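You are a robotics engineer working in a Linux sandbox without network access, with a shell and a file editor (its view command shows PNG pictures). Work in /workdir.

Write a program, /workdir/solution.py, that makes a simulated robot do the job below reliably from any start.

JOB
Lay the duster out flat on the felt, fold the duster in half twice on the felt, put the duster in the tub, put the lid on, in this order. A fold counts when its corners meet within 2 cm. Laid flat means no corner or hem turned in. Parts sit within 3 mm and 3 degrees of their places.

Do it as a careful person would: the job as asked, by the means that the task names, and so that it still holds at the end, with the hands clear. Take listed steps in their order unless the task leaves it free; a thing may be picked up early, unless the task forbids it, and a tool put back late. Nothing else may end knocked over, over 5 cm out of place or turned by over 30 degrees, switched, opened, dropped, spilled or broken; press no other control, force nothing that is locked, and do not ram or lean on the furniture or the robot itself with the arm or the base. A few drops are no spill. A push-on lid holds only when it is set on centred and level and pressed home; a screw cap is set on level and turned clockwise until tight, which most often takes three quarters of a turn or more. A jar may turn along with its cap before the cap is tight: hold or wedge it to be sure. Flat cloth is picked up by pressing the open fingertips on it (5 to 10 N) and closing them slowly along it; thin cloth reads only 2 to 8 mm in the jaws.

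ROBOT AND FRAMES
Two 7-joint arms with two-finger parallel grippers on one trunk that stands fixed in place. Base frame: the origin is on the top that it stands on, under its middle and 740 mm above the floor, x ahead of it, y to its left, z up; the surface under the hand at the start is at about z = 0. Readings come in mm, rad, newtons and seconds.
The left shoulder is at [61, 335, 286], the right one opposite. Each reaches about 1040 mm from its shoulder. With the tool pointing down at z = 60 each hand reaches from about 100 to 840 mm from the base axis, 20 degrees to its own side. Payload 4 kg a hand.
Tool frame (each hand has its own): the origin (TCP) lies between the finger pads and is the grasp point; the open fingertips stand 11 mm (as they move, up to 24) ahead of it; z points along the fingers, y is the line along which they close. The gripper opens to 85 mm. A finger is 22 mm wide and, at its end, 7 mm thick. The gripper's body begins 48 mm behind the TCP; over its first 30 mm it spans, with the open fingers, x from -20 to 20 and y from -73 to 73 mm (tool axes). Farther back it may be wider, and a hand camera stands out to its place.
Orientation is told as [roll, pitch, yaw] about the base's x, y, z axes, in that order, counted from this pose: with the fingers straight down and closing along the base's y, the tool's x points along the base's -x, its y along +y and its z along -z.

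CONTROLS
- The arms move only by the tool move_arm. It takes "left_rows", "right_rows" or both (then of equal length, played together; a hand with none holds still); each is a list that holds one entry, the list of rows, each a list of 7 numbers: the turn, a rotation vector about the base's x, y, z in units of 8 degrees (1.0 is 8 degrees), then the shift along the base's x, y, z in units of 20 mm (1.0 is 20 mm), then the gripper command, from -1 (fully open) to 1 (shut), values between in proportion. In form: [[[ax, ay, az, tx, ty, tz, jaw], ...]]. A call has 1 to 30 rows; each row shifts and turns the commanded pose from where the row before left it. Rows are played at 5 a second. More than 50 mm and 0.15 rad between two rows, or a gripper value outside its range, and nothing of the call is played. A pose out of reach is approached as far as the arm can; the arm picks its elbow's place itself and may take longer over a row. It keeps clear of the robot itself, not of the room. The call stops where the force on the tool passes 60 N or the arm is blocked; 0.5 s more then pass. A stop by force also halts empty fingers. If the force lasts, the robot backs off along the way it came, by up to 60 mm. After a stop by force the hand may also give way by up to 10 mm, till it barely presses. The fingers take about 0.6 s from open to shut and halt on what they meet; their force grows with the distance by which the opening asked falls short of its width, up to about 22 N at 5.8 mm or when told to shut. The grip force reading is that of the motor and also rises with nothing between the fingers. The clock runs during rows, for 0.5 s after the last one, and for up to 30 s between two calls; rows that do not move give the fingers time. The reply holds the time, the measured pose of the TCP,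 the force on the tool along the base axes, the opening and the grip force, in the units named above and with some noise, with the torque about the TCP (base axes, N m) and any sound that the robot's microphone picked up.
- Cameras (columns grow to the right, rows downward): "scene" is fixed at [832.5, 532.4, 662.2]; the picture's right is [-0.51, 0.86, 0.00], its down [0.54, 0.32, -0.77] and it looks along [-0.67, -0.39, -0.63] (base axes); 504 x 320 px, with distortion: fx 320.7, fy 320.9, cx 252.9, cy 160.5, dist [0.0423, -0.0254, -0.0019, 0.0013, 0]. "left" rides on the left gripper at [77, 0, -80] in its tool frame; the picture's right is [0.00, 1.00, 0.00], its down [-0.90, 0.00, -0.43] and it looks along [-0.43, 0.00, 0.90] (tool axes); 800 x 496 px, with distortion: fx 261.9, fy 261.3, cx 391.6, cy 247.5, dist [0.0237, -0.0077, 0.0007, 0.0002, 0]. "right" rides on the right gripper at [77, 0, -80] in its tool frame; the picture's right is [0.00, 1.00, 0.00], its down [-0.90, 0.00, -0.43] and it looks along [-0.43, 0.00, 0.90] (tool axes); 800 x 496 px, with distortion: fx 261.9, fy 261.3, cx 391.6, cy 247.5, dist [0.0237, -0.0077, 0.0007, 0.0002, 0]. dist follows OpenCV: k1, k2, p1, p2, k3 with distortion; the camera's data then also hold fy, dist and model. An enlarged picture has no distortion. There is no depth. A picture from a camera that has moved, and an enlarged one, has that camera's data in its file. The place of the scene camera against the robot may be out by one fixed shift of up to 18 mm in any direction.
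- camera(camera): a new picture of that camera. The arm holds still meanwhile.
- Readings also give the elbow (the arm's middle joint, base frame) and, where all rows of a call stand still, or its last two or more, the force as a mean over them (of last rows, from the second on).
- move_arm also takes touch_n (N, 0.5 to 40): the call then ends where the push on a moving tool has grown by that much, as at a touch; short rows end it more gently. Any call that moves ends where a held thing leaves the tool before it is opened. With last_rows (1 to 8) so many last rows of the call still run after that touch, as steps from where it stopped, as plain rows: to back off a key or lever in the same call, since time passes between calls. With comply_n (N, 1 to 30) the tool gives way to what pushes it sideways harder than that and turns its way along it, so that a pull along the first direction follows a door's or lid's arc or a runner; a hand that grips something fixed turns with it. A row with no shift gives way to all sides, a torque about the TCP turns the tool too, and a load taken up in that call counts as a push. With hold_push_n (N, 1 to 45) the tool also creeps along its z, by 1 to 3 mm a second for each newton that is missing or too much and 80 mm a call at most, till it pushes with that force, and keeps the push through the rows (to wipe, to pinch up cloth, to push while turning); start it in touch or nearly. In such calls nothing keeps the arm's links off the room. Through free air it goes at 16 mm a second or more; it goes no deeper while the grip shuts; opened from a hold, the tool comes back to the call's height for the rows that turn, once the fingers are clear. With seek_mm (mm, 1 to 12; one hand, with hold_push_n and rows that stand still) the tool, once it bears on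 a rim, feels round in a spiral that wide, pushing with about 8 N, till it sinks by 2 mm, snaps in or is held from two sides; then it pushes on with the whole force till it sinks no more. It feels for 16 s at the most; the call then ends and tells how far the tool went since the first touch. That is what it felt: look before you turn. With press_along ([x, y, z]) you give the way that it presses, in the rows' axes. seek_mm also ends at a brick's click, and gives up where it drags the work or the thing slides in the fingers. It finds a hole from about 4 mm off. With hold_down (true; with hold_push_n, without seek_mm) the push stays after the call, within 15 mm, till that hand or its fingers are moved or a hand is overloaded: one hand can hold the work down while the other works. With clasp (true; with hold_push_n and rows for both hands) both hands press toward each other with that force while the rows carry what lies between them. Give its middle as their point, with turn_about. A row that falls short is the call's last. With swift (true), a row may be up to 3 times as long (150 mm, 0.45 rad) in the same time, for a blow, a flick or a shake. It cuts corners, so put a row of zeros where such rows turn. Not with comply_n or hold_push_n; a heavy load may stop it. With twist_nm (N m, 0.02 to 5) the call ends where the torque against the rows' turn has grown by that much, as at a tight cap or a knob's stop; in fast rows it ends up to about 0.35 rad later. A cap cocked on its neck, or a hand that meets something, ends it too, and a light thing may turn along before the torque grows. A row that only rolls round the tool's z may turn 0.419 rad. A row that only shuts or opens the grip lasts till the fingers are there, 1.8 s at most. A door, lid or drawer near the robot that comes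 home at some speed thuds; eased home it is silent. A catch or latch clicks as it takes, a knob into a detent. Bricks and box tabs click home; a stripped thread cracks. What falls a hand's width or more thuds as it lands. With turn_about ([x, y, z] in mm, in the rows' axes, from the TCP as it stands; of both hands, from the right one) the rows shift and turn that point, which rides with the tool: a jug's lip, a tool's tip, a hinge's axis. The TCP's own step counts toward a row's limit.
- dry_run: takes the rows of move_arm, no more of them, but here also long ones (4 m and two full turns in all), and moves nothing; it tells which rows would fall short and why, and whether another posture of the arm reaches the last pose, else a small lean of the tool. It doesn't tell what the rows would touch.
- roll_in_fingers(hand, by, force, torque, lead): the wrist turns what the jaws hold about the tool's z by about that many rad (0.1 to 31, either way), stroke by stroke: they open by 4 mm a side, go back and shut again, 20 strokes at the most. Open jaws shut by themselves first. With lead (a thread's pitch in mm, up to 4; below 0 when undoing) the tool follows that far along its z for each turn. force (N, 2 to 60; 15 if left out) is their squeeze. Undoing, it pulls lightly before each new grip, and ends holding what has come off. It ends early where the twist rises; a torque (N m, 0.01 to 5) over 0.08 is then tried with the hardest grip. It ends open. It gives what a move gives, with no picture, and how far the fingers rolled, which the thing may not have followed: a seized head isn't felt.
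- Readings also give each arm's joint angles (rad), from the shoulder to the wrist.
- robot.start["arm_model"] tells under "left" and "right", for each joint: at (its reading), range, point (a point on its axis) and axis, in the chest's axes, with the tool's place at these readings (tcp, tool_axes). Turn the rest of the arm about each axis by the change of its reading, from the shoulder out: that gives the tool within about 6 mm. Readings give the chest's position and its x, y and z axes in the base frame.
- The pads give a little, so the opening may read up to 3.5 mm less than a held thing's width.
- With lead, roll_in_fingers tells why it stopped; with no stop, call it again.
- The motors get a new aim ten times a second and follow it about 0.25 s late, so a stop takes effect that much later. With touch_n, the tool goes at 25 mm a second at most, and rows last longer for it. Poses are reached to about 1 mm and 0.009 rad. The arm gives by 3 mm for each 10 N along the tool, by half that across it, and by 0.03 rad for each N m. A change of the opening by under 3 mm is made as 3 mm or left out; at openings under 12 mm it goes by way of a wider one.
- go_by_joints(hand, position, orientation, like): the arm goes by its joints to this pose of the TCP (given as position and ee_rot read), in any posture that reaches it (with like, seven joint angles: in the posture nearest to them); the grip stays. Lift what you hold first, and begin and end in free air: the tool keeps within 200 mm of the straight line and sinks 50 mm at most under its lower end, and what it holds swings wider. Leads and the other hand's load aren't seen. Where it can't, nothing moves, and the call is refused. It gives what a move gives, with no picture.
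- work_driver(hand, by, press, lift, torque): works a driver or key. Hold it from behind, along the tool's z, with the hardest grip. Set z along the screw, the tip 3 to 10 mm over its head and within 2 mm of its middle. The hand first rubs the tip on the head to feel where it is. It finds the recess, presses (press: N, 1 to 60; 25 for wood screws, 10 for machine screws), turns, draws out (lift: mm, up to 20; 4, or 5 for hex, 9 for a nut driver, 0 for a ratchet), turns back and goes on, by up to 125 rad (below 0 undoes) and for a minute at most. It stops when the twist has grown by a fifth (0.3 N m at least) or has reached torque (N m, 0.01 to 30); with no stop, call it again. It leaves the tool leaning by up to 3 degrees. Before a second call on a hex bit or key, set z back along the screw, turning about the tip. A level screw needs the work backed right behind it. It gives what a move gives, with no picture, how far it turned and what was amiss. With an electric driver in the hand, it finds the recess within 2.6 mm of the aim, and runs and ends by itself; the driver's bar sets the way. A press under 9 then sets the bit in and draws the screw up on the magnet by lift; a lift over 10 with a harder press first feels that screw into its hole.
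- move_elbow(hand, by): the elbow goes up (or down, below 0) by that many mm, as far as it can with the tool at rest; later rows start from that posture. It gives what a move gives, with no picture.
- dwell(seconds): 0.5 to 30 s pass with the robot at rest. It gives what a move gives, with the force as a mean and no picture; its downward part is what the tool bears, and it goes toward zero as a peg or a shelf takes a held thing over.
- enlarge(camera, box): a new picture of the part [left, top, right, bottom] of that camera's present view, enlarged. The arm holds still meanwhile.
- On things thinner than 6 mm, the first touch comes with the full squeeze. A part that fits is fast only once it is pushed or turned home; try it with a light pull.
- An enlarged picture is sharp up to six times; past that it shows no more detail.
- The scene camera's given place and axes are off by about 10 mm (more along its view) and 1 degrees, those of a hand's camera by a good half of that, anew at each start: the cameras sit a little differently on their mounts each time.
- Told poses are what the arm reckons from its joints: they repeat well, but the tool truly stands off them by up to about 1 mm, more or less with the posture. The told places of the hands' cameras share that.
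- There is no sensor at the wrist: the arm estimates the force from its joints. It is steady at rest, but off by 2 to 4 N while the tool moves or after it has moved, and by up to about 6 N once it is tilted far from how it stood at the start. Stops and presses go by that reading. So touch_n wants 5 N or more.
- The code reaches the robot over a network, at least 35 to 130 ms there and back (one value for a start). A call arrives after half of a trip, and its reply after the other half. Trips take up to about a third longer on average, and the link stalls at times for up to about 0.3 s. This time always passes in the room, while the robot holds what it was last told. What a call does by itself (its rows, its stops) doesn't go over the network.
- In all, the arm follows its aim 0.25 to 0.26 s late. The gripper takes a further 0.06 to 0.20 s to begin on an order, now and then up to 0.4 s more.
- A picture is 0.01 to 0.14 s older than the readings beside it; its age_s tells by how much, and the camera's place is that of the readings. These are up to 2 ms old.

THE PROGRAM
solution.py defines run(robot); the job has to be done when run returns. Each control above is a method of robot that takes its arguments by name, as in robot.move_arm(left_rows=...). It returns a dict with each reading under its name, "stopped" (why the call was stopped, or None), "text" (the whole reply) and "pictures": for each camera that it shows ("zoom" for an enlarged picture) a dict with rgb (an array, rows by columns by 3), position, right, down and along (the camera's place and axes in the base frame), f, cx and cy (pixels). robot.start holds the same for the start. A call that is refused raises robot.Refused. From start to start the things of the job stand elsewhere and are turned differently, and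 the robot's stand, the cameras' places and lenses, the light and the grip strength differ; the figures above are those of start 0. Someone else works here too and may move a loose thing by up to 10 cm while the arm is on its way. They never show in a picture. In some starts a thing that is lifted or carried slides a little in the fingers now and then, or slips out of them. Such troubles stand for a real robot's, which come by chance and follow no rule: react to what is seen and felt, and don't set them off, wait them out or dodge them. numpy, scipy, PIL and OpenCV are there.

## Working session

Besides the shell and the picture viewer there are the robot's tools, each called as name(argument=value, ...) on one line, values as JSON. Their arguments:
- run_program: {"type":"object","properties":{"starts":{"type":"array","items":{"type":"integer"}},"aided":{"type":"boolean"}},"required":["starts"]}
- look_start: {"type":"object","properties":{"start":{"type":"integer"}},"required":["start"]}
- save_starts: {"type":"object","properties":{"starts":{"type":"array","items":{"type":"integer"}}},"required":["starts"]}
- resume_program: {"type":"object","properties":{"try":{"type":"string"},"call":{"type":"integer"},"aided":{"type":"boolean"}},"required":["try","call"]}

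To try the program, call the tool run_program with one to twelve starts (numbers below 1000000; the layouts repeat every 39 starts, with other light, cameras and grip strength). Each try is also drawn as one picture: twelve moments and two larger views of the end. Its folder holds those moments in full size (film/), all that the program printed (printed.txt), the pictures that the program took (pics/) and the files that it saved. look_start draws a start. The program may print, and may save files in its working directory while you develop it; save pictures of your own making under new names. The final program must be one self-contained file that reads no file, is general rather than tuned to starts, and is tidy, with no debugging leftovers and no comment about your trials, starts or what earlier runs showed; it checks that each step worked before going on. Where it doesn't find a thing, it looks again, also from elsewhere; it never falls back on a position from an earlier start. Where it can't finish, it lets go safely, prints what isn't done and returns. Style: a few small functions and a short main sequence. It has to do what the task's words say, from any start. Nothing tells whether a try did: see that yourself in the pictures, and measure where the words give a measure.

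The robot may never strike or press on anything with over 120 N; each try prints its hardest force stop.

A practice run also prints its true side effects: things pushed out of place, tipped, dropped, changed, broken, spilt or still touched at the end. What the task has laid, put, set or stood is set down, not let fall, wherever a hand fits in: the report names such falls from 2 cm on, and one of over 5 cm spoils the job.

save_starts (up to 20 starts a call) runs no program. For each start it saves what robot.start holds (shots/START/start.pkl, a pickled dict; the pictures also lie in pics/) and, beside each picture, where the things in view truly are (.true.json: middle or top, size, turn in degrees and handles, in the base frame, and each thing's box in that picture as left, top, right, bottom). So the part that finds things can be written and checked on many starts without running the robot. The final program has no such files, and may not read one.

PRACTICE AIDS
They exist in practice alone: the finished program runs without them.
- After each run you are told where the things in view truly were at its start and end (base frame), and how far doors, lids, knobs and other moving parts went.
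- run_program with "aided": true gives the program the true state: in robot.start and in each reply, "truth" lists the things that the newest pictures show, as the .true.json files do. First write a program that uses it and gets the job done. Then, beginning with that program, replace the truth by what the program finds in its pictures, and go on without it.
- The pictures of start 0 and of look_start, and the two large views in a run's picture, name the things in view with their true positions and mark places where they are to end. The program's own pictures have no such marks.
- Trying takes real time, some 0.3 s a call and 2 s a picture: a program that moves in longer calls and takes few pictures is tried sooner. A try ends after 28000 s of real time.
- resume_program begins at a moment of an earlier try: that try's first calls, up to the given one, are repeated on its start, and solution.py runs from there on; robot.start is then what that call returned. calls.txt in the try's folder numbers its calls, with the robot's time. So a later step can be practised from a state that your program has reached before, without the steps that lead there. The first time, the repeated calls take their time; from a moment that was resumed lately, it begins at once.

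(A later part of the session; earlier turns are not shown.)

```bash
cd /workdir; cat src/f_fold.py src/f_tub.py
```

```text
# ---------------------------------------------------------------- folding

HALF = DUSTER_SIDE / 2
# The hands' ways as (ahead of the folded duster's middle, height)s. Held by a hem, the far half is drawn down backwards
# and the near half is brought forward over it. Held by a crease, both halves are drawn down together.
HEM_LAY = ((154, 276), (84, 235), (-31, 195), (-66, 135), (-72, 88), (-12, 52), (33, 3))
CREASE_LAY = ((-153, 160), (-143, 125), (-78, 100), (-13, 65), (37, 28), (62, 11))
LANDING = ((-14, 42, 0.2), (9, 27, 0.35), (6, 7, 0.3), (6, 3, 0))  # (ahead of the end, height, slant of the fingers)s
HEM_SPAN = 292
LOOP_WIDTH, LOOP_FORCE = 44, 8
CREASE_SHIFTS = (5, 0)  # how far behind the middle the hands close, at the hems and at the folded edge
# Limits to the outline's depth from the last crease, its width along that, and its area in quarters of the duster.
DOUBLED, FOURFOLD = ((140, 158), (285, 314), (1.84, 2.1)), ((142, 156.5), (142, 157.5), (0.975, 1.035))
TWO_LAYERS = (2.6, 5.8)  # what the jaws read when they clamp a loop of both layers


def carried(held, to, turn, z):
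    """The hands' poses after they are taken together to that middle and height, and turned about it."""
    spin, level = np.exp(1j * turn), np.mean([pose.z for pose in held.values()])
    return {hand: Pose(to + (pose.at - middle_of(held)) * spin, z + pose.z - level, pose.yaw + turn, pose.lean * spin)
            for hand, pose in held.items()}


def steady_stances(bench, stops, limit, upright=False):
    """(cost, first poses) with one sideways lean for each hand that serves at all the stops; the first may better be upright."""
    cost, leans = 0, {}
    for hand in stops[0]:
        best = limit, 0
        for lean in SIDE_LEAN:
            worst = least = 40 * lean ** 2 + (6 if upright and lean and not leans else 0)
            for pose in (stop[hand] for stop in stops):
                if worst < best[0]:
                    worst = max(worst, least + bench.strain(hand, pose._replace(lean=pose.lean + lean * np.exp(1j * pose.yaw))))
            best = min(best, (worst, lean), key=cost_of)
        cost, leans[hand] = cost + best[0], best[1]
        if cost >= limit:
            return np.inf, None
    leant = [{hand: pose._replace(lean=pose.lean + leans[hand] * np.exp(1j * pose.yaw)) for hand, pose in stop.items()} for stop in stops]
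    cost += max(map(crowding, leant))
    return (cost, leant[0]) if cost < limit else (np.inf, None)


def holds_of(grips, splays=(0, 0)):
    """Every way to share two grips out among the hands, which lean apart by these angles."""
    apart = unit(grips[1].at - grips[0].at)
    for hands, sides in product(permutations(HANDS), product((1j, -1j), repeat=2)):
        yield {hand: Pose(grip.at, 0, wound(hand, grip.at, np.angle(grip.inward * side)), splay * apart)
               for hand, grip, side, splay in zip(hands, grips, sides, splays)}


def fold_path(held, ahead, lay, middle, way):
    """Lifts what is held (3 stops), and lays it down that way so that the folded duster has its middle there."""
    start, (run, top), turn = middle_of(held), lay[0], np.angle(way / ahead)
    rise = [carried(held, start + (middle + way * run - start) * share, turn * share, top * z) for share, z in ((0, 0.55), (0.1, 0.95), (0.55, 1))]
    return rise + [carried(held, middle + way * s, turn, z) for s, z in lay]


def leant_path(bench, held, ahead, lay, middle, way):
    """The fold's path; hands that hold a hem lean on the way as their arms need."""
    path = fold_path(held, ahead, lay, middle, way)
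    return [stances(bench, stop)[1] for stop in path] if lay is HEM_LAY else path


def fold_cost(bench, held, ahead, lay, middle, way, limit):
    """(cost, pinching poses) for a fold by this hold."""
    path = fold_path(held, ahead, lay, middle, way)
    effort = abs(np.angle(way / ahead)) / 2 + abs(middle - middle_of(held)) / 400
    cost, poses = steady_stances(bench, [held, path[-1]] + [path[3]] * (lay is CREASE_LAY), limit - effort, lay is CREASE_LAY)
    for stop in (3, 5, 7, 1) if poses and lay is HEM_LAY else ():
        if cost + effort < limit:
            cost = max(cost, stances(bench, fold_path(poses, ahead, lay, middle, way)[stop])[0])
    return cost + effort, poses


def best_fold(bench, holds, lay, spots):
    """Of (poses, the side that they face)s and spots, the easiest: its pinching poses, side, lay, middle and way."""
    best, limit = None, 2 * OUT
    holds = [(held, ahead) for held, ahead in holds if steady_stances(bench, [held], OUT, lay is CREASE_LAY)[0] < OUT]
    for (spot_cost, middle, way), (held, ahead) in product(spots, holds):
        if spot_cost < limit and along(way, ahead) > -0.1:
            cost, poses = fold_cost(bench, held, ahead, lay, middle, way, min(OUT, limit - spot_cost))
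            if cost < min(OUT, limit - spot_cost) and workable(bench, poses, leant_path(bench, poses, ahead, lay, middle, way)):
                best, limit = (touching(poses), ahead, lay, middle, way), spot_cost + cost
    if not best:
        raise Hitch('the hands do not reach to fold the duster')
    return best


def fold_spots(bench, width, trail, onward):
    """(cost, middle, way)s on the felt for a folded duster that first touches at the trail; onward(middle, way) costs the next step."""
    spots, shape = [], rectangle(HALF + 30, width + 16)
    for way in bench.felt.axis * np.exp(2j * np.pi * np.arange(12) / 12):
        for middle in grid(bench.felt.at, 105, 52.5, bench.felt.axis).ravel():
            cost = clutter(bench, middle + way * shape, -10) + clutter(bench, middle + way * (np.linspace(-0.5j, 0.5j, 7) * width + trail), 30) / 8
            if cost < 3:
                spots.append((cost + onward(middle, way), middle, way))
    return sorted(spots, key=cost_of)


def crease_holds(hems, fold):
    """The holds across the doubled duster, at these points of its hems and of its folded edge."""
    across = unit(fold - hems)
    grips = [Grip(hems + 8 * across, 1j * across), Grip(fold - 8 * across, 1j * across)]
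    return list(product(holds_of(grips, (0, -0.22)), (1j * across, -1j * across)))


def second_fold_cost(bench, middle, way):
    """How hard the doubled duster is to fold again from there, and then to turn its creases toward the tub."""
    best = OUT
    for (held, ahead), shift in product(crease_holds(middle + 73 * way, middle - 73 * way), (0, -60)):
        best = min(best, fold_cost(bench, held, ahead, CREASE_LAY, middle + shift * ahead, ahead, best)[0])
    return best + 1.2 * (1 + along(way, unit(bench.tub.at - middle)))


def facing(ring, way):
    """The outline's corners, beginning with the side that faces that way."""
    quad = quad_of(ring)
    return np.roll(quad, -np.argmax(along(quad + np.roll(quad, -1), way)))


def corner_seen(bench, hand, near, inward, reach):
    """Where the hand's own camera sees the duster's corner, lying open near that place."""
    ring = duster_ring([bench.picture(hand)], near, 120, 0.8, bench.felt, bench.tub)
    for corner in corners_of(ring) if ring is not None else ():
        if abs(corner.at - near) < reach and along(corner.inward, inward) > 0.9 and 0.9 < corner.angle < 2 and corner.blunt < 11:
            return corner.at - corner.inward * corner.blunt
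    raise Hitch('a corner does not lie open where it should')


def lay_far_half(bench, path, way, inwards):
    """Hangs the duster and lays its far half, anew while a corner of that tucks under; returns where these corners lie."""
    for _ in range(3):
        bench.arms.follow(path[:4])
        bench.arms.right_elbows(HANDS)
        bench.arms.follow(path[4:-1], 25)
        with suppress(Hitch):
            return {hand: corner_seen(bench, hand, path[-1][hand].at - 43 * inward, inward, 70) for hand, inward in inwards.items()}
        path = path[5:2:-1] + path[3:]
    bench.arms.follow(path[:3])
    draw_down(bench, hang(bench, HANDS, way, bench.hem)[1], CORNER_WIDTH)
    raise Hitch('a corner stays tucked under')


def landing(bench, hand, pose, way):
    """The hand's last poses in bringing a corner home that way, with as much slant as the arm allows."""
    options = [[pose._replace(at=pose.at + way * s, z=z, lean=pose.lean + way * slant * share) for s, z, slant in LANDING]
               for share in (1, 0.7, 0.4, 0)]
    return min(options, key=lambda poses: max(8, *(bench.strain(hand, stop) for stop in poses)))


def fold_once(bench, ring):
    """Takes the flat duster by two corners and lays these on the other two; returns the way to the folded edge."""
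    arms, quad, holds = bench.arms, quad_of(ring), []
    for a, b in zip(quad, np.roll(quad, -1)):
        across = unit(b - a)
        grips = [Grip(a + (11 + 27j) * across, 1j * across), Grip(b + (-11 + 27j) * across, 1j * across)]
        holds += [(held, -1j * across) for held in holds_of(grips)]
    spots = fold_spots(bench, DUSTER_SIDE, 125, lambda *spot: second_fold_cost(bench, *spot))
    poses, ahead, lay, middle, way = best_fold(bench, holds, HEM_LAY, spots)
    inwards = {hand: unit(unit(middle_of(poses) - pose.at) - ahead) for hand, pose in poses.items()}
    hover(bench, poses, CORNER_WIDTH, fold_path(poses, ahead, lay, middle, way))
    corners = {hand: corner_seen(bench, hand, min(quad, key=lambda at: abs(at - pose.at)), inwards[hand], 22) for hand, pose in poses.items()}
    pinch(bench, poses, 7, [-ahead * (CORNER_WIDTH / 2 - 2)] * 2)
    held = {hand: pose._replace(at=arms.pose(hand).at) for hand, pose in poses.items()}
    span = span_of(held) + max(0, HEM_SPAN - abs(corners['left'] - corners['right']))
    try_hold(bench, HANDS, CORNER_WIDTH)
    path, bench.duster = leant_path(bench, spanning(held, span), ahead, lay, middle, way), middle
    mates = lay_far_half(bench, path, way, {hand: inward * way / ahead for hand, inward in inwards.items()})
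    spin = unit((mates['left'] - mates['right']) / (corners['left'] - corners['right']))
    ends = spanning({hand: Pose(mates[hand] + (pose.at - corners[hand]) * spin, 0, pose.yaw + np.angle(spin), pose.lean * spin)
                     for hand, pose in held.items()}, span)
    arms.follow([dict(zip(ends, stop)) for stop in zip(*(landing(bench, *end, ahead * spin) for end in ends.items()))], 15)
    wipe_off(bench, CORNER_WIDTH + 6)
    return -ahead * spin


def middle_line(ring, to_crease):
    """The middles of the doubled duster's hems and of its folded edge."""
    quad = facing(ring, -to_crease)
    axis = unit(quad[1] - quad[0])
    local, middles = (ring - quad[:2].mean()) / axis, []
    for depth in (22, HALF - 30):
        ends = local.real[abs(local.imag - depth) < 9]
        middle = (np.median(ends[ends < 0]) + np.median(ends[ends > 0])) / 2
        edge = local.imag[(abs(local.real - middle) < 26) & (abs(local.imag - depth) < 60)]
        middles.append(quad[:2].mean() + axis * complex(middle, edge.mean()))
    return middles


def take_crease(bench, poses, ahead, width):
    """Pinches up a loop of the doubled duster; at the hems the jaws must read both layers, or the inner one would fall out."""
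    arms, (at_hems, at_fold) = bench.arms, poses
    pinch(bench, poses, LOOP_FORCE, [ahead * (width / 2 - 2)] * 2)
    arms.follow([raised(arms.poses(), 7)] * 2, 4)
    if not TWO_LAYERS[0] <= arms.state[at_hems + '_opening'] <= TWO_LAYERS[1]:
        arms.follow([raised(arms.poses(), -5)], 4)
        wipe_off(bench, width + 6)
        straighten(bench, between(poses[at_hems], poses[at_fold], 0.1).at + ahead * np.array([-95, 120]), 16)
        raise Hitch('the pinch missed a layer')
    return {hand: pose._replace(at=arms.pose(hand).at) for hand, pose in poses.items()}


def fold_again(bench, ring, to_crease):
    """Lifts the doubled duster across its middle and lays it down fourfold; returns the ways to its first and second crease."""
    hems, fold = middle_line(ring, to_crease)
    across, width = unit(fold - hems), LOOP_WIDTH

    def to_first(way):
        return 1j * way * np.sign(along(1j * way, across) or 1)

    def onward(middle, way):
        return stowing_plan(bench, middle + 72 * (way + to_first(way)), to_first(way), way, ROUGH_LEANS)[0]
    poses, *lay = best_fold(bench, crease_holds(hems, fold), CREASE_LAY, fold_spots(bench, HALF + 30, -140, onward))
    poses = {hand: pose._replace(at=pose.at - shift * lay[0]) for (hand, pose), shift in zip(poses.items(), CREASE_SHIFTS)}
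    hover(bench, poses, width, fold_path(poses, *lay), ring)
    path, bench.duster = fold_path(take_crease(bench, poses, lay[0], width), *lay), lay[-2]
    bench.arms.follow(path[:4], 25)
    bench.arms.follow(path[4:], 20)
    release_crease(bench)
    return [across * lay[-1] / lay[0], lay[-1]]


def is_folded(bench, ring, to_crease, limits):
    """Whether the duster lies on the felt as a neat oblong; a layer that is askew or short makes another stand out."""
    quad = facing(ring, to_crease)
    local = (ring - quad[:2].mean()) / (1j * unit(quad[1] - quad[0]))
    sizes = local.real.max(), np.ptp(local.imag), area(ring) / HALF ** 2
    return all(least < size < most for size, (least, most) in zip(sizes, limits)) and outside(bench.felt, ring).max() < 5


def unfold(bench, ring, creases):
    """Lays the folded duster out again by the corners that lie away from its creases."""
    def creased(move):
        return sum(along(grip.at - ring.mean(), way) > 0 for grip in move.grips for way in creases)
    spread(bench, ring, [(doubt + 4 * creased(move), move) for doubt, move in spreading_moves(bench, ring, peel=True)])


# ---------------------------------------------------------------- the tub

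# The folded corner's way along a diagonal of the tub, as (ahead of its middle, toward the first crease, height)s.
TUB_LAY = ((-200, 32, 30), (-165, 32, 70), (-100, 32, 72), (-20, 22, 70), (45, 12, 58), (72, 8, 34), (76, 8, 14))
TUB_LEANS = [complex(ahead, aside) for aside in (0, 0.15, -0.15, 0.3, -0.3) for ahead in (0.2, 0.4, 0, -0.2)]
ROUGH_LEANS = [0.3, 0.2 + 0.25j, 0.2 - 0.25j]
BITE_WIDTH, DRAWBAR = 40, 90


def run_up(bench, grip, goal, way):
    """(cost, the fingers' places, their turns) for towing the duster like a trailer, to arrive at the goal heading that way."""
    ahead, t, found = -grip.inward, np.linspace(0, 1, 9)[:, None], []
    start, end = grip.at - DRAWBAR * ahead, goal - DRAWBAR * way
    for handle in (20, 45, 85, 140):
        controls = np.array([start, start + handle * ahead, end - handle * way, end])
        track = (t ** np.arange(4) * (1 - t) ** np.arange(3, -1, -1) * [1, 3, 3, 1]) @ controls
        headings = unit((t ** np.arange(3) * (1 - t) ** np.arange(2, -1, -1) * [1, 2, 1]) @ np.diff(controls) + 1e-6)
        places, turns = track + DRAWBAR * headings, np.unwrap(np.angle(headings / ahead))
        slews = abs(np.angle(np.diff(places) / (headings[1:] + headings[:-1])))
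        cost = abs(np.diff(places)) @ (1 / 400 + np.maximum(slews - 0.6, 0) ** 2 / 30)
        cost += clutter(bench, np.r_[track + 45j * headings, track - 45j * headings, places[:-1]], 150) / 16
        found.append((cost, places, turns))
    return min(found, key=cost_of)


def tub_path(bench, pose, places, turns, lay, lean):
    """Tows the duster to the tub (8 stops), and draws it over the rim and down inside."""
    over_lid = outside(bench.lid, places) < 25
    tow = [Pose(at, 30 + 18 * high, pose.yaw + turn, pose.lean + (lean - pose.lean) * share)
           for at, high, turn, share in zip(places, over_lid, turns, np.linspace(0, 0.7, len(places)))]
    return tow[1:] + [Pose(at, z, tow[-1].yaw, lean) for at, z in lay[1:]]


def stowing_plan(bench, tip, to_first, to_second, leans):
    """(cost, hand, pinching pose, path) for the easiest way to take the duster to the tub by its folded corner."""
    ahead, side = unit(to_first + to_second), 1j * np.sign((to_first / to_second).imag)
    grip, best = Grip(tip + ahead * (6 * side - 16), -ahead), (3 * OUT, None, None, None)
    pinches = [(hand, *bench.stance(hand, Pose(grip.at, 0, yaw, 0.03 * grip.inward), SIDE_LEAN * np.exp(1j * yaw)))
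               for hand in HANDS for yaw in wound(hand, grip.at, np.angle(ahead * np.array([1j, -1j])))]
    for way in bench.tub.axis * unit(1 + 1j) * QUARTERS:
        lay = [(bench.tub.at + way * (s + aside * side), z) for s, aside, z in TUB_LAY]
        tow_cost, *tow = run_up(bench, grip, lay[0][0], way)
        for (hand, pinch_cost, pose), lean in product(pinches, leans):
            cost = tow_cost + pinch_cost + 20 * abs(pose.lean) ** 2 + 15 * lean.imag ** 2 + 3 * (lean.real - 0.25) ** 2
            if cost < best[0]:
                path = tub_path(bench, pose, *tow, lay, way * lean)
                cost += max(bench.strain(hand, path[k]) for k in (3, 9, -1))
                best = min(best, (cost, hand, pose, path), key=cost_of)
    return best


def stow(bench, ring, to_first, to_second):
    """Takes the corner where both creases meet, from which no layer can fall away, and slides the duster into the tub."""
    arms, quad, ahead = bench.arms, quad_of(ring), unit(to_first + to_second)
    corner, bench.tub = quad[np.argmax(along(quad, ahead))], bench.measure(TUB, bench.tub)
    _, hand, pose, path = stowing_plan(bench, corner + ahead * along(ring - corner, ahead).max(), to_first, to_second, TUB_LEANS)
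    if not hand:
        raise Hitch('no hand reaches both the duster and the tub')
    path = [{hand: stop} for stop in path]
    hover(bench, {hand: pose}, BITE_WIDTH, path, ring)
    pinch(bench, {hand: pose}, 9, [-ahead * (BITE_WIDTH / 2 - 3)])
    arms.follow([raised(arms.poses([hand]), 14)] + path[:9], 18)
    if strayed(bench.picture(hand), TUB, bench.tub) and not bench.hitches:
        arms.follow([raised(path[7], -15)], 18)
        raise Hitch('the tub has been moved')
    arms.follow(path[9:-2], 18)
    if arms.feel(path[-2:], 5, 12) and arms.pose(hand).z > 25:
        raise Hitch('the hand met the tub')
    arms.set_jaws([hand], 24)
    arms.rise([hand], 70)


def tub_contents(bench):
    """The outline of the duster if most of it lies in the tub, else None."""
    bench.tub = bench.measure(FULL_TUB, bench.tub)
    ring = duster_ring([bench.view], bench.tub.at, 200, 1.2, bench.felt, None)
    return ring if ring is not None and outside(bench.tub, ring.mean()) < 0 else None


def lies_neatly(bench, ring):
    """Whether the duster is still folded to a square, and nowhere reaches up to the rim."""
    sides, (foot, height) = cv2.minAreaRect(np.float32(np.c_[ring.real, ring.imag]))[1], bench.view.eye()
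    at_rim = ring + (foot - ring) * (TUB.top - 6) / height
    return outside(bench.tub, at_rim).max() < -2 and HALF - 10 < min(sides) and max(sides) < HALF + 9 and area(ring) > 0.86 * np.prod(sides)


def fetch_out(bench, ring):
    """Lifts the duster out of the tub and lays it on the felt."""
    middle = bench.tub.at + (ring.mean() - bench.tub.at) * min(1, 25 / abs(ring.mean() - bench.tub.at))
    moves = [(0, Move([Grip(middle, way)], BITE_WIDTH, ahead, bench.drape)) for way in bench.tub.axis * QUARTERS[:2] for ahead in QUARTERS]
    move, poses, path = best_move(bench, moves)
    hover(bench, raised(poses, 14), move.width, path)
    pinch(bench, raised(poses, 14), 8)
    draw_down(bench, hang(bench, poses, move.ahead, move.lay)[1], move.width)


def fold_and_stow(bench):
    """Takes each step only when the pictures show that the one before it worked; else it begins anew."""
    creases, stowed = [], False
    while bench.has_time():
        try:
            ring = tub_contents(bench) if stowed else None
            if ring is not None:
                if len(creases) == 2 and lies_neatly(bench, ring):
                    return
                creases = []
                fetch_out(bench, ring)
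            ring, stowed = bench.outline(), False
            if bench.hitches > 7:
                creases = []
            if len(creases) == 2 and is_folded(bench, ring, creases[1], FOURFOLD):
                stowed = True
                stow(bench, ring, *creases)
            elif len(creases) == 1 and is_folded(bench, ring, creases[0], DOUBLED):
                creases = fold_again(bench, ring, creases[0])
            elif creases:
                creases, askew = [], creases
                unfold(bench, ring, askew)
            else:
                creases = [fold_once(bench, flatten(bench, ring))]
            bench.hitches = 0
        except Hitch:
            set_down(bench)
    raise Hitch('it does not come to lie folded in the tub')


# ---------------------------------------------------------------- the lid

KNOB = 28
ASKEW_LID = LID._replace(top=33)


def sized_up(view, kind, seen):
    """The true place of a level lid that was looked for at the kind's height, and its true height, from its apparent size."""
    (foot, height), scale = view.eye(), kind.side / seen.side
    return Square(foot + (seen.at - foot) * scale, seen.axis, kind.side), height - (height - kind.top) * scale


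def lid_pose(view, around):
    """The lid, the height of its top's middle and the way that it slopes up, from its four corners; None unless all are seen."""
    points, (foot, height) = grid(around, 240, 1.2), view.eye()
    ring = ring_of(view.read(view.shows(LID), points, ASKEW_LID.top) > 0.5, points, 1.2)
    if ring is None:
        return None
    quad = quad_of(ring)

    def misses(x):
        corners = x[:3] + tilt(complex(*x[4:])).apply(xyz(LID.side / 2 * (1 + 1j) * QUARTERS * np.exp(1j * x[3]), 0))
        gaps = foot + (corners[:, :2] @ [1, 1j] - foot) * (height - ASKEW_LID.top) / (height - corners[:, 2]) - quad
        return np.r_[gaps.real, gaps.imag]
    fit = least_squares(misses, [*xyz(quad.mean(), ASKEW_LID.top), np.angle((quad[0] - quad.mean()) / (1 + 1j)), 0, 0])
    if abs(fit.fun).max() < 5:
        return Square(complex(*fit.x[:2]), np.exp(1j * fit.x[3]), LID.side), fit.x[2], complex(*fit.x[4:])


def find_lid(bench):
    """The lid, the height of its top and its slope: on the table, on the tub, or leaning on something."""
    for _ in range(6):
        view = bench.look_down(bench.lid.at, 270, bench.lid.axis)
        lid, top, slope = lid_pose(view, bench.lid.at) or (None, 0, 0)
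        if lid and abs(lid.at - bench.lid.at) < 35:
            kind = LID._replace(top=top)
            exact = abs(slope) < 0.06 and refine([view], kind, lid)
            return (*sized_up(view, kind, exact), 0) if exact else (lid, top, slope)
        bench.lid = lid or search([view], ASKEW_LID, bench.lid.at, 130) or search(bench.all_views(), ASKEW_LID, bench.felt.at, 550) or bench.tub
    raise Hitch('the lid is not to be seen')


def moved_with(pose, lid, goal, about=0):
    """The hand's pose that puts the lid square on the goal's place, by a turn of about that much."""
    turn = about + np.angle((goal.axis / lid.axis / np.exp(1j * about)) ** 4) / 4
    return Pose(goal.at + (pose.at - lid.at) * np.exp(1j * turn), pose.z, pose.yaw + turn, pose.lean * np.exp(1j * turn))


def lid_plan(bench, top, slope, goal):
    """The hand, its pose at the knob just over the lid's plate, and its turn for taking the lid to the goal."""
    lid, found = bench.lid, []
    for hand, heading, lean, quarter in product(HANDS, np.exp(1j * np.arange(12) * np.pi / 6), SIDE_LEAN, QUARTERS):
        turn = np.angle(goal.axis * quarter / lid.axis)
        if abs(turn) < 2:
            knob = Pose(lid.at - 12 * slope, top + 14 + 11 * abs(lean) + 20 * abs(slope), wound(hand, lid.at, np.angle(heading)), lean * heading)
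            take = backed_off(knob, -12)
            put = moved_with(take, lid, goal, turn)
            strain = max(bench.strain(hand, pose._replace(z=110)) for pose in (take, between(take, put, 0.5), put))
            found.append((strain + 12 * lean ** 2 + abs(turn) / 2 + 25 * abs(along(slope, 1j * heading)), hand, take, turn))
    return min(found, key=cost_of)[1:]


def grip_knob(bench, hand, take, top, slope):
    """Lowers the open fingers round the knob, while a level lid is seen to stay, and shuts them."""
    arms = bench.arms
    arms.jaws[hand] = 66
    bench.go({hand: backed_off(take, 55)})
    for back in (30, 0):
        seen = bench.lid if slope else locate(bench.picture(hand), LID._replace(top=top), bench.lid.at, 130)
        if not seen or abs(seen.at - bench.lid.at) > 5 + 4 * bench.hitches:
            raise Hitch('the lid has been moved')
        arms.feel([{hand: backed_off(take, back)}], 5, 9)
    arms.set_jaws([hand], KNOB + 6)
    arms.set_jaws([hand], 0)
    if abs(arms.state[hand + '_opening'] - KNOB) > 5:
        raise Hitch('the knob was missed')


def carry_lid(bench, hand, goal, turn, slope=0):
    pose = bench.arms.pose(hand)
    clear = pose._replace(z=max(pose.z + 10, 82) + 135 * abs(slope))
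    bench.arms.follow([{hand: clear}, {hand: moved_with(clear, bench.lid, goal, turn)}], 20)
    bench.lid = goal


def press_lid_home(bench, hand):
    """Squares the held lid over the tub by sight and presses it down; tells whether it came to the height of its seat."""
    arms, pose, view = bench.arms, bench.arms.pose(hand), bench.picture(hand)
    kind = LID._replace(top=pose.z - 3)
    lid, top = sized_up(view, kind, locate(view, kind, pose.at, 30) or bench.tub._replace(side=LID.side))
    home = moved_with(pose, lid, bench.tub)._replace(z=pose.z - top + SEATED_LID.top)
    arms.follow([{hand: home._replace(z=home.z + 14)}], 15)
    arms.feel([{hand: home._replace(z=home.z - 9)}], 3, 15)
    if 3.5 < arms.pose(hand).z - home.z < 10:
        arms.play({hand: [[0] * 6 + [1]] * 2}, hold_push_n=15, seek_mm=5, press_along=[0, 0, -1])
    return arms.holds(hand) and arms.pose(hand).z - home.z < 3.5


def let_go(bench):
    """Sets down what is held, opens the fingers and draws low hands back."""
    arms = bench.arms
    for hand in HANDS:
        if arms.holds(hand) and arms.state[hand + '_contact_force'][2] < 8:
            arms.feel([{hand: arms.pose(hand)._replace(z=6)}], 5, 9)
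        if arms.jaws[hand] < 60:
            arms.set_jaws([hand], 60)
        if arms.pose(hand).z < 100:
            arms.play(arms.rows([{hand: backed_off(arms.pose(hand), 50)}], 25, 0.14))


def put_lid_on(bench):
    """Seats the lid on the tub; where it does not go home it is laid on the felt, and tub and lid are measured anew."""
    aside, seated = Square(bench.middle, bench.felt.axis, LID.side), False
    for bench.hitches in np.arange(14) // 3:
        with suppress(Hitch):
            bench.lid, top, slope = find_lid(bench)
            if seated and not slope and abs(top - SEATED_LID.top) < 5 and abs(bench.lid.at - bench.tub.at) < 15:
                return
            seated, on_table = False, top < 20 and not slope
            if on_table:
                bench.tub = bench.measure(FULL_TUB, bench.tub)
            hand, take, turn = lid_plan(bench, top, slope, bench.tub if on_table else aside)
            grip_knob(bench, hand, take, top, slope)
            if on_table:
                carry_lid(bench, hand, bench.tub, turn)
                seated, turn = press_lid_home(bench, hand), 0
            if not seated:
                carry_lid(bench, hand, aside, turn, slope)
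        let_go(bench)
    raise Hitch('it does not go home')


def run(robot):
    bench = Bench(robot)
    for step, undone in ((survey, 'nothing is done'), (fold_and_stow, 'the duster is not put away and the lid is not on'),
                         (put_lid_on, 'the lid is not on')):
        try:
            step(bench)
        except (Hitch, robot.Refused) as hitch:
            print(f'Unfinished, {undone}: {hitch}.')
            return let_go(bench)
    print('The duster lies folded in the tub and the lid is on.')
```

```bash
cd /workdir; sed -n 60,150p src/e_cloth.py; cat src/z_dev.py
```

```text
    high = lay.length + 50
    for spot_cost, centre, way in lay.spots:
        end, turn = centre + way * lay.behind, np.angle(way / ahead)
        across = end - way * lay.run - middle
        stops = [(middle + across * share, turn * share, max(z * high, min(height, high)))
                 for share, z in ((0, 0.45), (0.3, 0.9), (0.65, 1), (1, 1))]
        stops += [(end + way * s, turn, z) for s, z in ((15 - lay.run, lay.length + 22), (130 - lay.run, lay.length - 35),
                                                        (-lay.length / 2 + 8, lay.length / 2 - 5), (-15, 32), (10, 14), (0, 2))]
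        base, worst, path = spot_cost + abs(turn) / 3 + abs(across) / 800, 0, []
        for at, angle, z in reversed(stops):
            if base + worst >= limit:
                break
            cost, poses = stances(bench, {hand: Pose(at + (pose.at - middle) * np.exp(1j * angle), z, pose.yaw + angle, 0j)
                                          for hand, pose in held.items()})
            worst, path = max(worst, cost), [poses] + path
        if base + worst < limit:
            plans.append((base + worst, way, path))
            limit = min(limit, base + worst + 2)
    return sorted(plans, key=cost_of)


def workable(bench, poses, path):
    """Whether the robot itself finds that both hands can come down on these poses, follow the path and rise from its end."""
    return len(poses) < 2 or bench.arms.can_follow([raised(poses, 70), poses, *path, raised(path[-1], 70)], later=True)


def best_move(bench, moves):
    """Of (cost, move)s the one that costs least with the arms' strain, its pinching poses and the path after them.

    After hitches the choice is left more and more to chance, so that they are not repeated."""
    limit, best = min(moves, key=cost_of)[0] + 3 * OUT, None
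    for doubt, move in sorted(moves, key=cost_of):
        for cost, poses in pinch_stances(bench, move.grips) if doubt < limit else ():
            base = doubt + cost / 2 + bench.random.uniform(0, 0.6 + 3 * min(bench.hitches, 5))
            if cost < OUT and base < limit:
                for lay_cost, _, path in lay_plans(bench, poses, move.ahead, move.lay, min(OUT, 2 * (limit - base)))[:2]:
                    if workable(bench, poses, path):
                        limit, best = base + lay_cost / 2, (move, poses, path)
                        break
    if not best:
        raise Hitch('the duster lies out of reach')
    return best


def hover(bench, poses, width, then=(), ring=None):
    """Takes the fingers, opened so wide, over their places; with a ring, sees that the duster still lies so."""
    if not width:
        bench.arms.set_jaws(poses, 0)
    bench.arms.jaws.update(dict.fromkeys(poses, width))
    bench.go({hand: backed_off(pose, 70) for hand, pose in poses.items()}, then)
    for hand in poses if ring is not None and bench.hitches < 2 else ():
        if not still_there(bench.picture(hand), ring, 12 if hand in bench.mounts else 24):
            raise Hitch('the duster has been moved')


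def touch_down(bench, poses):
    bench.arms.follow([{hand: backed_off(pose, 22) for hand, pose in poses.items()}], 20)
    bench.arms.feel([{hand: backed_off(pose, 1) for hand, pose in poses.items()}], 5, 7)


def pinch(bench, poses, force, creeps=(0, 0)):
    """Presses the hovering fingers on the cloth and shuts them, each hand creeping as given; a miss is tried farther in."""
    arms, width = bench.arms, max(bench.arms.jaws[hand] for hand in poses)
    touch_down(bench, poses)
    arms.rub(dict(zip(poses, creeps)), 0, force, 6)
    for (hand, pose), creep in zip(poses.items(), creeps):
        if creep and not arms.holds(hand):
            deeper = {hand: pose._replace(at=pose.at + 12 * unit(creep))}
            arms.follow([{hand: backed_off(arms.pose(hand), 25)}], 20)
            arms.jaws[hand] = width
            touch_down(bench, deeper)
            arms.rub({hand: creep}, 0, force + 2, 6)
    bench.creeps = {hand: creep / np.exp(1j * poses[hand].yaw) for hand, creep in zip(poses, creeps)}
    if not all(map(arms.holds, poses)):
        wipe_off(bench, width + 6)
        raise Hitch('the pinch took nothing')


def try_hold(bench, hands, width):
    """Lifts the pinched cloth a little, and lays it back if a hand turns out to have too little of it."""
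    arms, down = bench.arms, bench.arms.poses(hands)
    arms.play(arms.rows([raised(down, 35)] * 3, 12, 0.14))
    if min(arms.state[hand + '_opening'] for hand in hands) < (1.3 if bench.hitches < 2 else 0.5):
        arms.play(arms.rows([raised(down, 3)], 12, 0.14))
        wipe_off(bench, width + 6)
        raise Hitch('the pinch did not hold')


def hang(bench, hands, ahead, lay):
    """Carries the cloth to where it hangs ready to be laid; returns the way that it will be drawn and that path."""
    for _, way, path in lay_plans(bench, bench.arms.poses(hands), ahead, lay, 2 * OUT)[:6]:


# ---- dev tail
import time, pickle, sys, traceback
T0=time.time(); REC=[]
def log(*a,out=False):
    t=f"[{time.time()-T0:.0f}] "+' '.join(str(x).replace("np.float64","").replace("np.complex128","") for x in a)
    open('log.txt','a').write(t+'\n')
    if out: print(t)
def fmt(p): return f'({p.at.real:.0f},{p.at.imag:.0f},{p.z:.0f} y{np.degrees(p.yaw):.0f} l{np.degrees(abs(p.lean)):.0f})'
def fmts(P): return ' '.join(h[0]+fmt(p) for h,p in P.items())
class Spy:
    def __init__(s,r): SPY[:]=[s]; s.r=r; s.start=r.start; s.Refused=r.Refused; s.truth={}; s.n=0; s.t=0
    def __getattr__(s,name):
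        f=getattr(s.r,name)
        def g(**k):
            s.n+=1
            if s.t>LIMIT: raise SystemError('time limit')
            try: r=f(**k)
            except s.Refused as e: log(s.n,'REFUSED',name,e); raise
            if r.get("t",s.t)-s.t>14: log(s.n,"LONG",name,round(r["t"]-s.t,1))
            s.last=r
            s.t=r.get("t",s.t)
            if name in('camera','enlarge'): s.truth.update({t['name']:t for t in r.get('truth',[])})
            if name=='dry_run':
                for key in r:
                    if 'fall short' in key: log(s.n,'dry',key[:5],r[key].split("(",1)[-1][:60])
            elif r.get('stopped'): log(s.n,'touch' if 'as much as' in r['stopped'] else 'STOP',r['stopped'][11:30 if 'as much as' in r['stopped'] else 100])
            if name=='move_elbow': log(s.n,'elbow',k['hand'],r[k['hand']+'_elbow'])
            return r
        return g
def sq(q): return None if not q else f'({q.at.real:.1f},{q.at.imag:.1f} {np.degrees(np.angle(q.axis)):.1f} {q.side:.1f})'
def save(): pickle.dump(REC,open('rec.pkl','wb'))
_bm=best_move
def best_move(bench,moves):
    t=time.time(); r=_bm(bench,moves); d=[c for c,m in moves if m is r[0]][0]
    log(f'  move V3 doubt {d:.1f}'+' peel'*(r[0].width==PEEL_WIDTH),fmts(r[1]),'->',fmts(r[2][-1]),f'{time.time()-t:.1f}s'); REC[-1]['grips']=[g.at for g in r[0].grips]; REC[-1]['tag']=REC[-1].get('tag','')+f' {len(r[1])}h'; save(); return r
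_st=stretch
def stretch(bench,sure):
    a=bench.arms; s0=abs(a.pose('left').at-a.pose('right').at); _st(bench,sure); r=abs(a.pose("left").at-a.pose("right").at); log(f"  stretch {int(sure)} {s0:.0f}->{r:.0f}",a.state['left_opening'],a.state['right_opening']); return r
_pi=pinch
def pinch(bench,*a,**k):
    r=_pi(bench,*a,**k); A=bench.arms; log('  pinched n',bench.robot.n,[(h[0],A.state[h+'_opening'],round(A.pose(h).z,1),A.state[h+'_contact_force'][2]) for h in HANDS if A.jaws[h]==0]); return r
_ld=Bench.look_down
def look_down(s,*a,**k): s.lastview=_ld(s,*a,**k); return s.lastview
Bench.look_down=look_down
_ol=Bench.outline
def outline(b):
    ring=_ol(b); spy=b.robot
    d=spy.truth.get('duster',{}); cs=corners_of(ring); v=b.ringview
    P=grid(ring.mean(),260,1.0,b.felt.axis)[::-1]
    REC.append(dict(ring=ring,truth=d,img=v.read(v.rgb,P,2).astype(np.uint8),P0=P[0,0],ax=b.felt.axis,n=spy.n)); save()
    pickle.dump({k:v for k,v in vars(b).items() if k in('wall','mounts','duster','last_held','middle')} | {k:tuple(getattr(b,k)) for k in ('felt','tub','lid')},open(f'bench{spy.n}.pkl','wb'))
    log(f'#{len(REC)} n{spy.n} t{spy.t:.0f} area {area(ring)/297**2:.3f} open',d.get('lies_open'),[(round(np.degrees(c.angle)),round(c.blunt)) for c in cs] if len(cs)<6 else len(cs))
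    return ring
Bench.outline=outline
_run=run
def run(robot):
    spy=Spy(robot); b=Bench(spy)
    try: test(spy,b) if 'test' in globals() else _run(spy)
    except Exception as e:
        log('EXC',repr(e),[(f.name,f.lineno) for f in traceback.extract_tb(e.__traceback__)][1:],out=True)
    log('end t',spy.t,'calls',spy.n,[round(area(r['ring'])/297**2,2) for r in REC],out=True)

def wrap(name,show):
    f=globals()[name]
    def g(*a,**k):
        t=time.time(); r=f(*a,**k); log(' ',name,show(r,*a),f'{time.time()-t:.0f}s'); return r
    globals()[name]=g
wrap('best_fold',lambda r,*a:fmts(r[0])+' -> '+fmts(fold_path(*r)[-1]))
wrap('lid_plan',lambda r,*a:r[0]+fmt(r[1])+f' turn {r[2]:.2f}')
wrap('fold_spots',lambda r,*a:f'{len(r)} best {r[0][0]:.1f}' if r else 'none')
def corners4(b):
    d=b.robot.truth.get('duster')
    if d: C=np.array(d['own_corners']); return [round(np.linalg.norm(C[i]-C[j])) for i,j in ((0,1),(1,2),(2,3),(3,0),(0,2),(1,3))]
_if=is_folded
def is_folded(b,ring,way,lim):
    width=297 if lim is DOUBLED else 148.5; r=_if(b,ring,way,lim); quad=facing(ring,way); local=(ring-quad[:2].mean())/(1j*unit(quad[1]-quad[0]))
    REC[-1].setdefault('checks',[]).append((way,width,r)); save()
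    log(f'  folded? {width:.0f} {int(r)} n{b.robot.n} len {local.real.max():.0f} wid {np.ptp(local.imag):.0f} area {area(ring)/HALF**2:.3f} way {np.degrees(np.angle(way)):.0f}',corners4(b),relq(b,ring.mean(),way),out=abs(area(ring)/HALF/width-1)<0.4); return r
_sd=set_down
def set_down(b): log('HITCH',b.robot.n,sys.exc_info()[1],out=True); _sd(b)

wrap('locate',lambda r,v,k,at,*a:f'{k.name} {k.top:.0f} {sq(r)} off {abs(r.at-at) if r else -1:.1f}')
wrap('sized_up',lambda r,*a:f'{sq(r[0])} top {r[1]:.1f}')
wrap('lid_pose',lambda r,*a:r and f'{sq(r[0])} top {r[1]:.1f} slope {r[2]:.3f}')
wrap('press_lid_home',lambda r,b,h,*a:f'{r} {fmt(b.arms.pose(h))} F{b.arms.state[h+"_contact_force"]} n{b.robot.n}')
_ln=lies_neatly
def lies_neatly(b,ring):
    P=grid(b.tub.at,260,1.0,b.tub.axis)[::-1]; REC.append(dict(ring=ring,truth=b.robot.truth.get('duster',{}),img=b.view.read(b.view.rgb,P,2).astype(np.uint8),P0=P[0,0],ax=b.tub.axis,n=b.robot.n,tag='tub')); save()
    r=_ln(b,ring); sd=cv2.minAreaRect(np.float32(np.c_[ring.real,ring.imag]))[1]
    log(f'  neat? {int(r)} n{b.robot.n} {sd[0]:.0f}x{sd[1]:.0f} fill {area(ring)/np.prod(sd):.2f} out {outside(b.tub,ring).max():.0f} rim {outside(b.tub,ring+(complex(*b.view.frame(b.view.mount)[0][:2])-ring)*44/b.view.frame(b.view.mount)[0][2]).max():.1f}',corners4(b),out=True); return r
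_hi=Hitch.__init__
def hi(s,m):
    _hi(s,m); log('hitch:',m,[f.name for f in traceback.extract_stack()[-5:-1]],SPY[0].n if SPY else '',*([SPY[0].last['text'].replace('\n',' | ')[:900]] if 'get there' in m else []))
Hitch.__init__=hi
SPY=[]

LIMIT=800
_sw=stow
def stow(b,ring,*a):
    sp=stowing_plan
    def sp2(*aa):
        r=sp(*aa); log(f'  stow plan {r[0]:.1f}',r[1],r[1] and fmt(r[2]),r[1] and fmt(r[3][7]),r[1] and fmt(r[3][-1]),out=True); return r
    globals()['stowing_plan']=sp2
    try: _sw(b,ring,*a)
    finally: globals()['stowing_plan']=sp
_sm=smooth
def smooth(b,ring): log('  smooth n',b.robot.n); REC[-1]['tag']='smooth'; _sm(b,ring)

_kt=Bench.keep_track
def kt(b,view):
    b.ringview=view; t,l=b.tub,b.lid; _kt(b,view)
    if (t,l)!=(b.tub,b.lid): log('  TRACK tub',round(abs(t.at-b.tub.at)),'lid',round(abs(l.at-b.lid.at)),out=True)
Bench.keep_track=kt

_so=sweep_out
def sweep_out(b,ring,c): log('  sweep n',b.robot.n,round(c.blunt)); REC[-1]['tag']='sweep'; _so(b,ring,c)
_to=turn_over
def turn_over(b,*a): log('  turn n',b.robot.n); REC[-1]['tag']='turn'; _to(b,*a)
_th=try_hold
def try_hold(b,hands,w):
    A=b.arms; pl=A.play; got=[]
    def play(*a,**k):
        r=pl(*a,**k); got.append([(h[0],A.state[h+'_opening']) for h in hands]); return r
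    A.play=play
    try: _th(b,hands,w)
    finally: del A.play; log('  tried',got[:1])
_wo=wipe_off
def wipe_off(b,w):
    A=b.arms; log('  wipe',[(h[0],A.state[h+'_opening'],fmt(A.pose(h))) for h in b.creeps]); _wo(b,w)


def relq(b,at,way):
    d=b.robot.truth.get('duster')
    if d: Q=(np.array(d['own_corners'])@[1,1j,0]-at)/way; return sorted((round(q.imag),round(q.real)) for q in Q)
_cs=corner_seen
def corner_seen(b,h,near,inw,reach):
    r=_cs(b,h,near,inw,reach); d=b.robot.truth.get('duster'); t=''
    if d: C=np.array(d['own_corners']); Z=C@[1,1j,0]; k=np.argsort(abs(Z-r))[:2]; t=[(np.round((Z[i]-r)/-inw),int(C[i,2])) for i in k if abs(Z[i]-r)<30]
    log('  corner',h,h in b.mounts,'n',b.robot.n,'vs plan',np.round((r-near)/-inw),'true-seen',t); return r

ID={}
def tcs(b): d=b.robot.truth.get('duster'); return None if not d else np.array(d['own_corners'])@[1,1j,0]
_lf=lay_far_half
def lay_far_half(b,*a):
    Z=tcs(b)
    if Z is not None: ID['outer']=[int(np.argmin(abs(Z-p.at))) for p in b.arms.poses().values()]
    return _lf(b,*a)
def order(): return sorted(range(4),key=lambda k:((k not in ID['bottom'])*2+((k in ID['outer'])!=(k in ID['bottom']))))
_tr=take_crease
def take_crease(b,poses,ahead,width):
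    Z0=tcs(b); at,fo=[p.at for p in poses.values()]; ac=unit(fo-at)
    if Z0 is not None:
        ID['bottom']=[k for k in range(4) if along(Z0[k]-at,ahead)>0]; ID.setdefault('outer',[max(ks,key=lambda k:b.robot.truth['duster']['own_corners'][k][2]) for ks in (ID['bottom'],[k for k in range(4) if k not in ID['bottom']])])
    f=lambda Z:None if Z is None else [(round(along(Z[k]-at,ahead)),round(along(Z[k]-at,ac))) for k in order()]
    wo=wipe_off
    def tell(tag):
        b.robot.camera(camera='scene'); log(f'  crease {tag} n{b.robot.n} w{width} s{ID.get("shift")}',[(h[0],b.arms.state[h+'_opening'],round(abs(p.lean),2)) for h,p in poses.items()],f(Z0),'->',f(tcs(b)),out=True)
    globals()['wipe_off']=lambda *a:(tell('MISS'),wo(*a))
    try: held=_tr(b,poses,ahead,width)
    finally: globals()['wipe_off']=wo
    tell('ok'); return held
_fa=fold_again
def fold_again(b,*a):
    global LOOP_WIDTH,LOOP_FORCE
    g=np.random.default_rng(int(time.time()*1000)); LOOP_WIDTH,LOOP_FORCE=int(g.choice([40,46])),int(g.choice([7,11])); ID['shift']=f'{b.hitches}F{LOOP_FORCE}'
    r=_fa(b,*a); ID['creases']=r; return r
def layers(b,ring):
    Z=tcs(b)
    if Z is None or 'creases' not in ID: return ''
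    u,v=ID['creases']; D=abs(Z[:,None]-Z[None]).max(); tip=Z.mean()
    return f'SPREAD {D:.0f} '+str([(round(along(tip-Z[k],v)),round(along(tip-Z[k],u))) for k in order()])
_if2=is_folded
def is_folded(b,ring,way,lim):
    r=_if2(b,ring,way,lim)
    if lim is FOURFOLD:
        log('  packet',int(r),f's{ID.get("shift")}',layers(b,ring),out=True)
        p=b.robot.start['pictures']['scene'] if 'scene' in b.robot.start.get('pictures',{}) else b.robot.camera(camera='scene')['pictures']['scene']
        d=xyz(ring.mean(),5)-p['position']; q=d@p['along']; u=p['cx']+p['f']*(d@p['right'])/q; v=p['cy']+p['f']*(d@p['down'])/q; h=max(42,p['f']*115/q)
        try: cv2.imwrite(f'x{b.robot.n:04d}_packet.png',np.asarray(b.robot.enlarge(camera='scene',box=[int(max(0,u-h)),int(max(0,v-h*.64)),int(min(504,u+h)),int(min(320,v+h*.64))])['pictures']['zoom']['rgb'])[...,::-1])
        except b.robot.Refused: pass
        if b.robot.t<FORCE and ID.get('stowed') : return False
    return r
_ln2=lies_neatly
def lies_neatly(b,ring):
    r=_ln2(b,ring); ID['stowed']=True; Z=tcs(b)
    if Z is not None: log(f'  tubbed {int(r)} SPREAD {abs(Z[:,None]-Z[None]).max():.0f}',out=True)
    return r and b.robot.t>FORCE
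FORCE=0
LIMIT=1700
```

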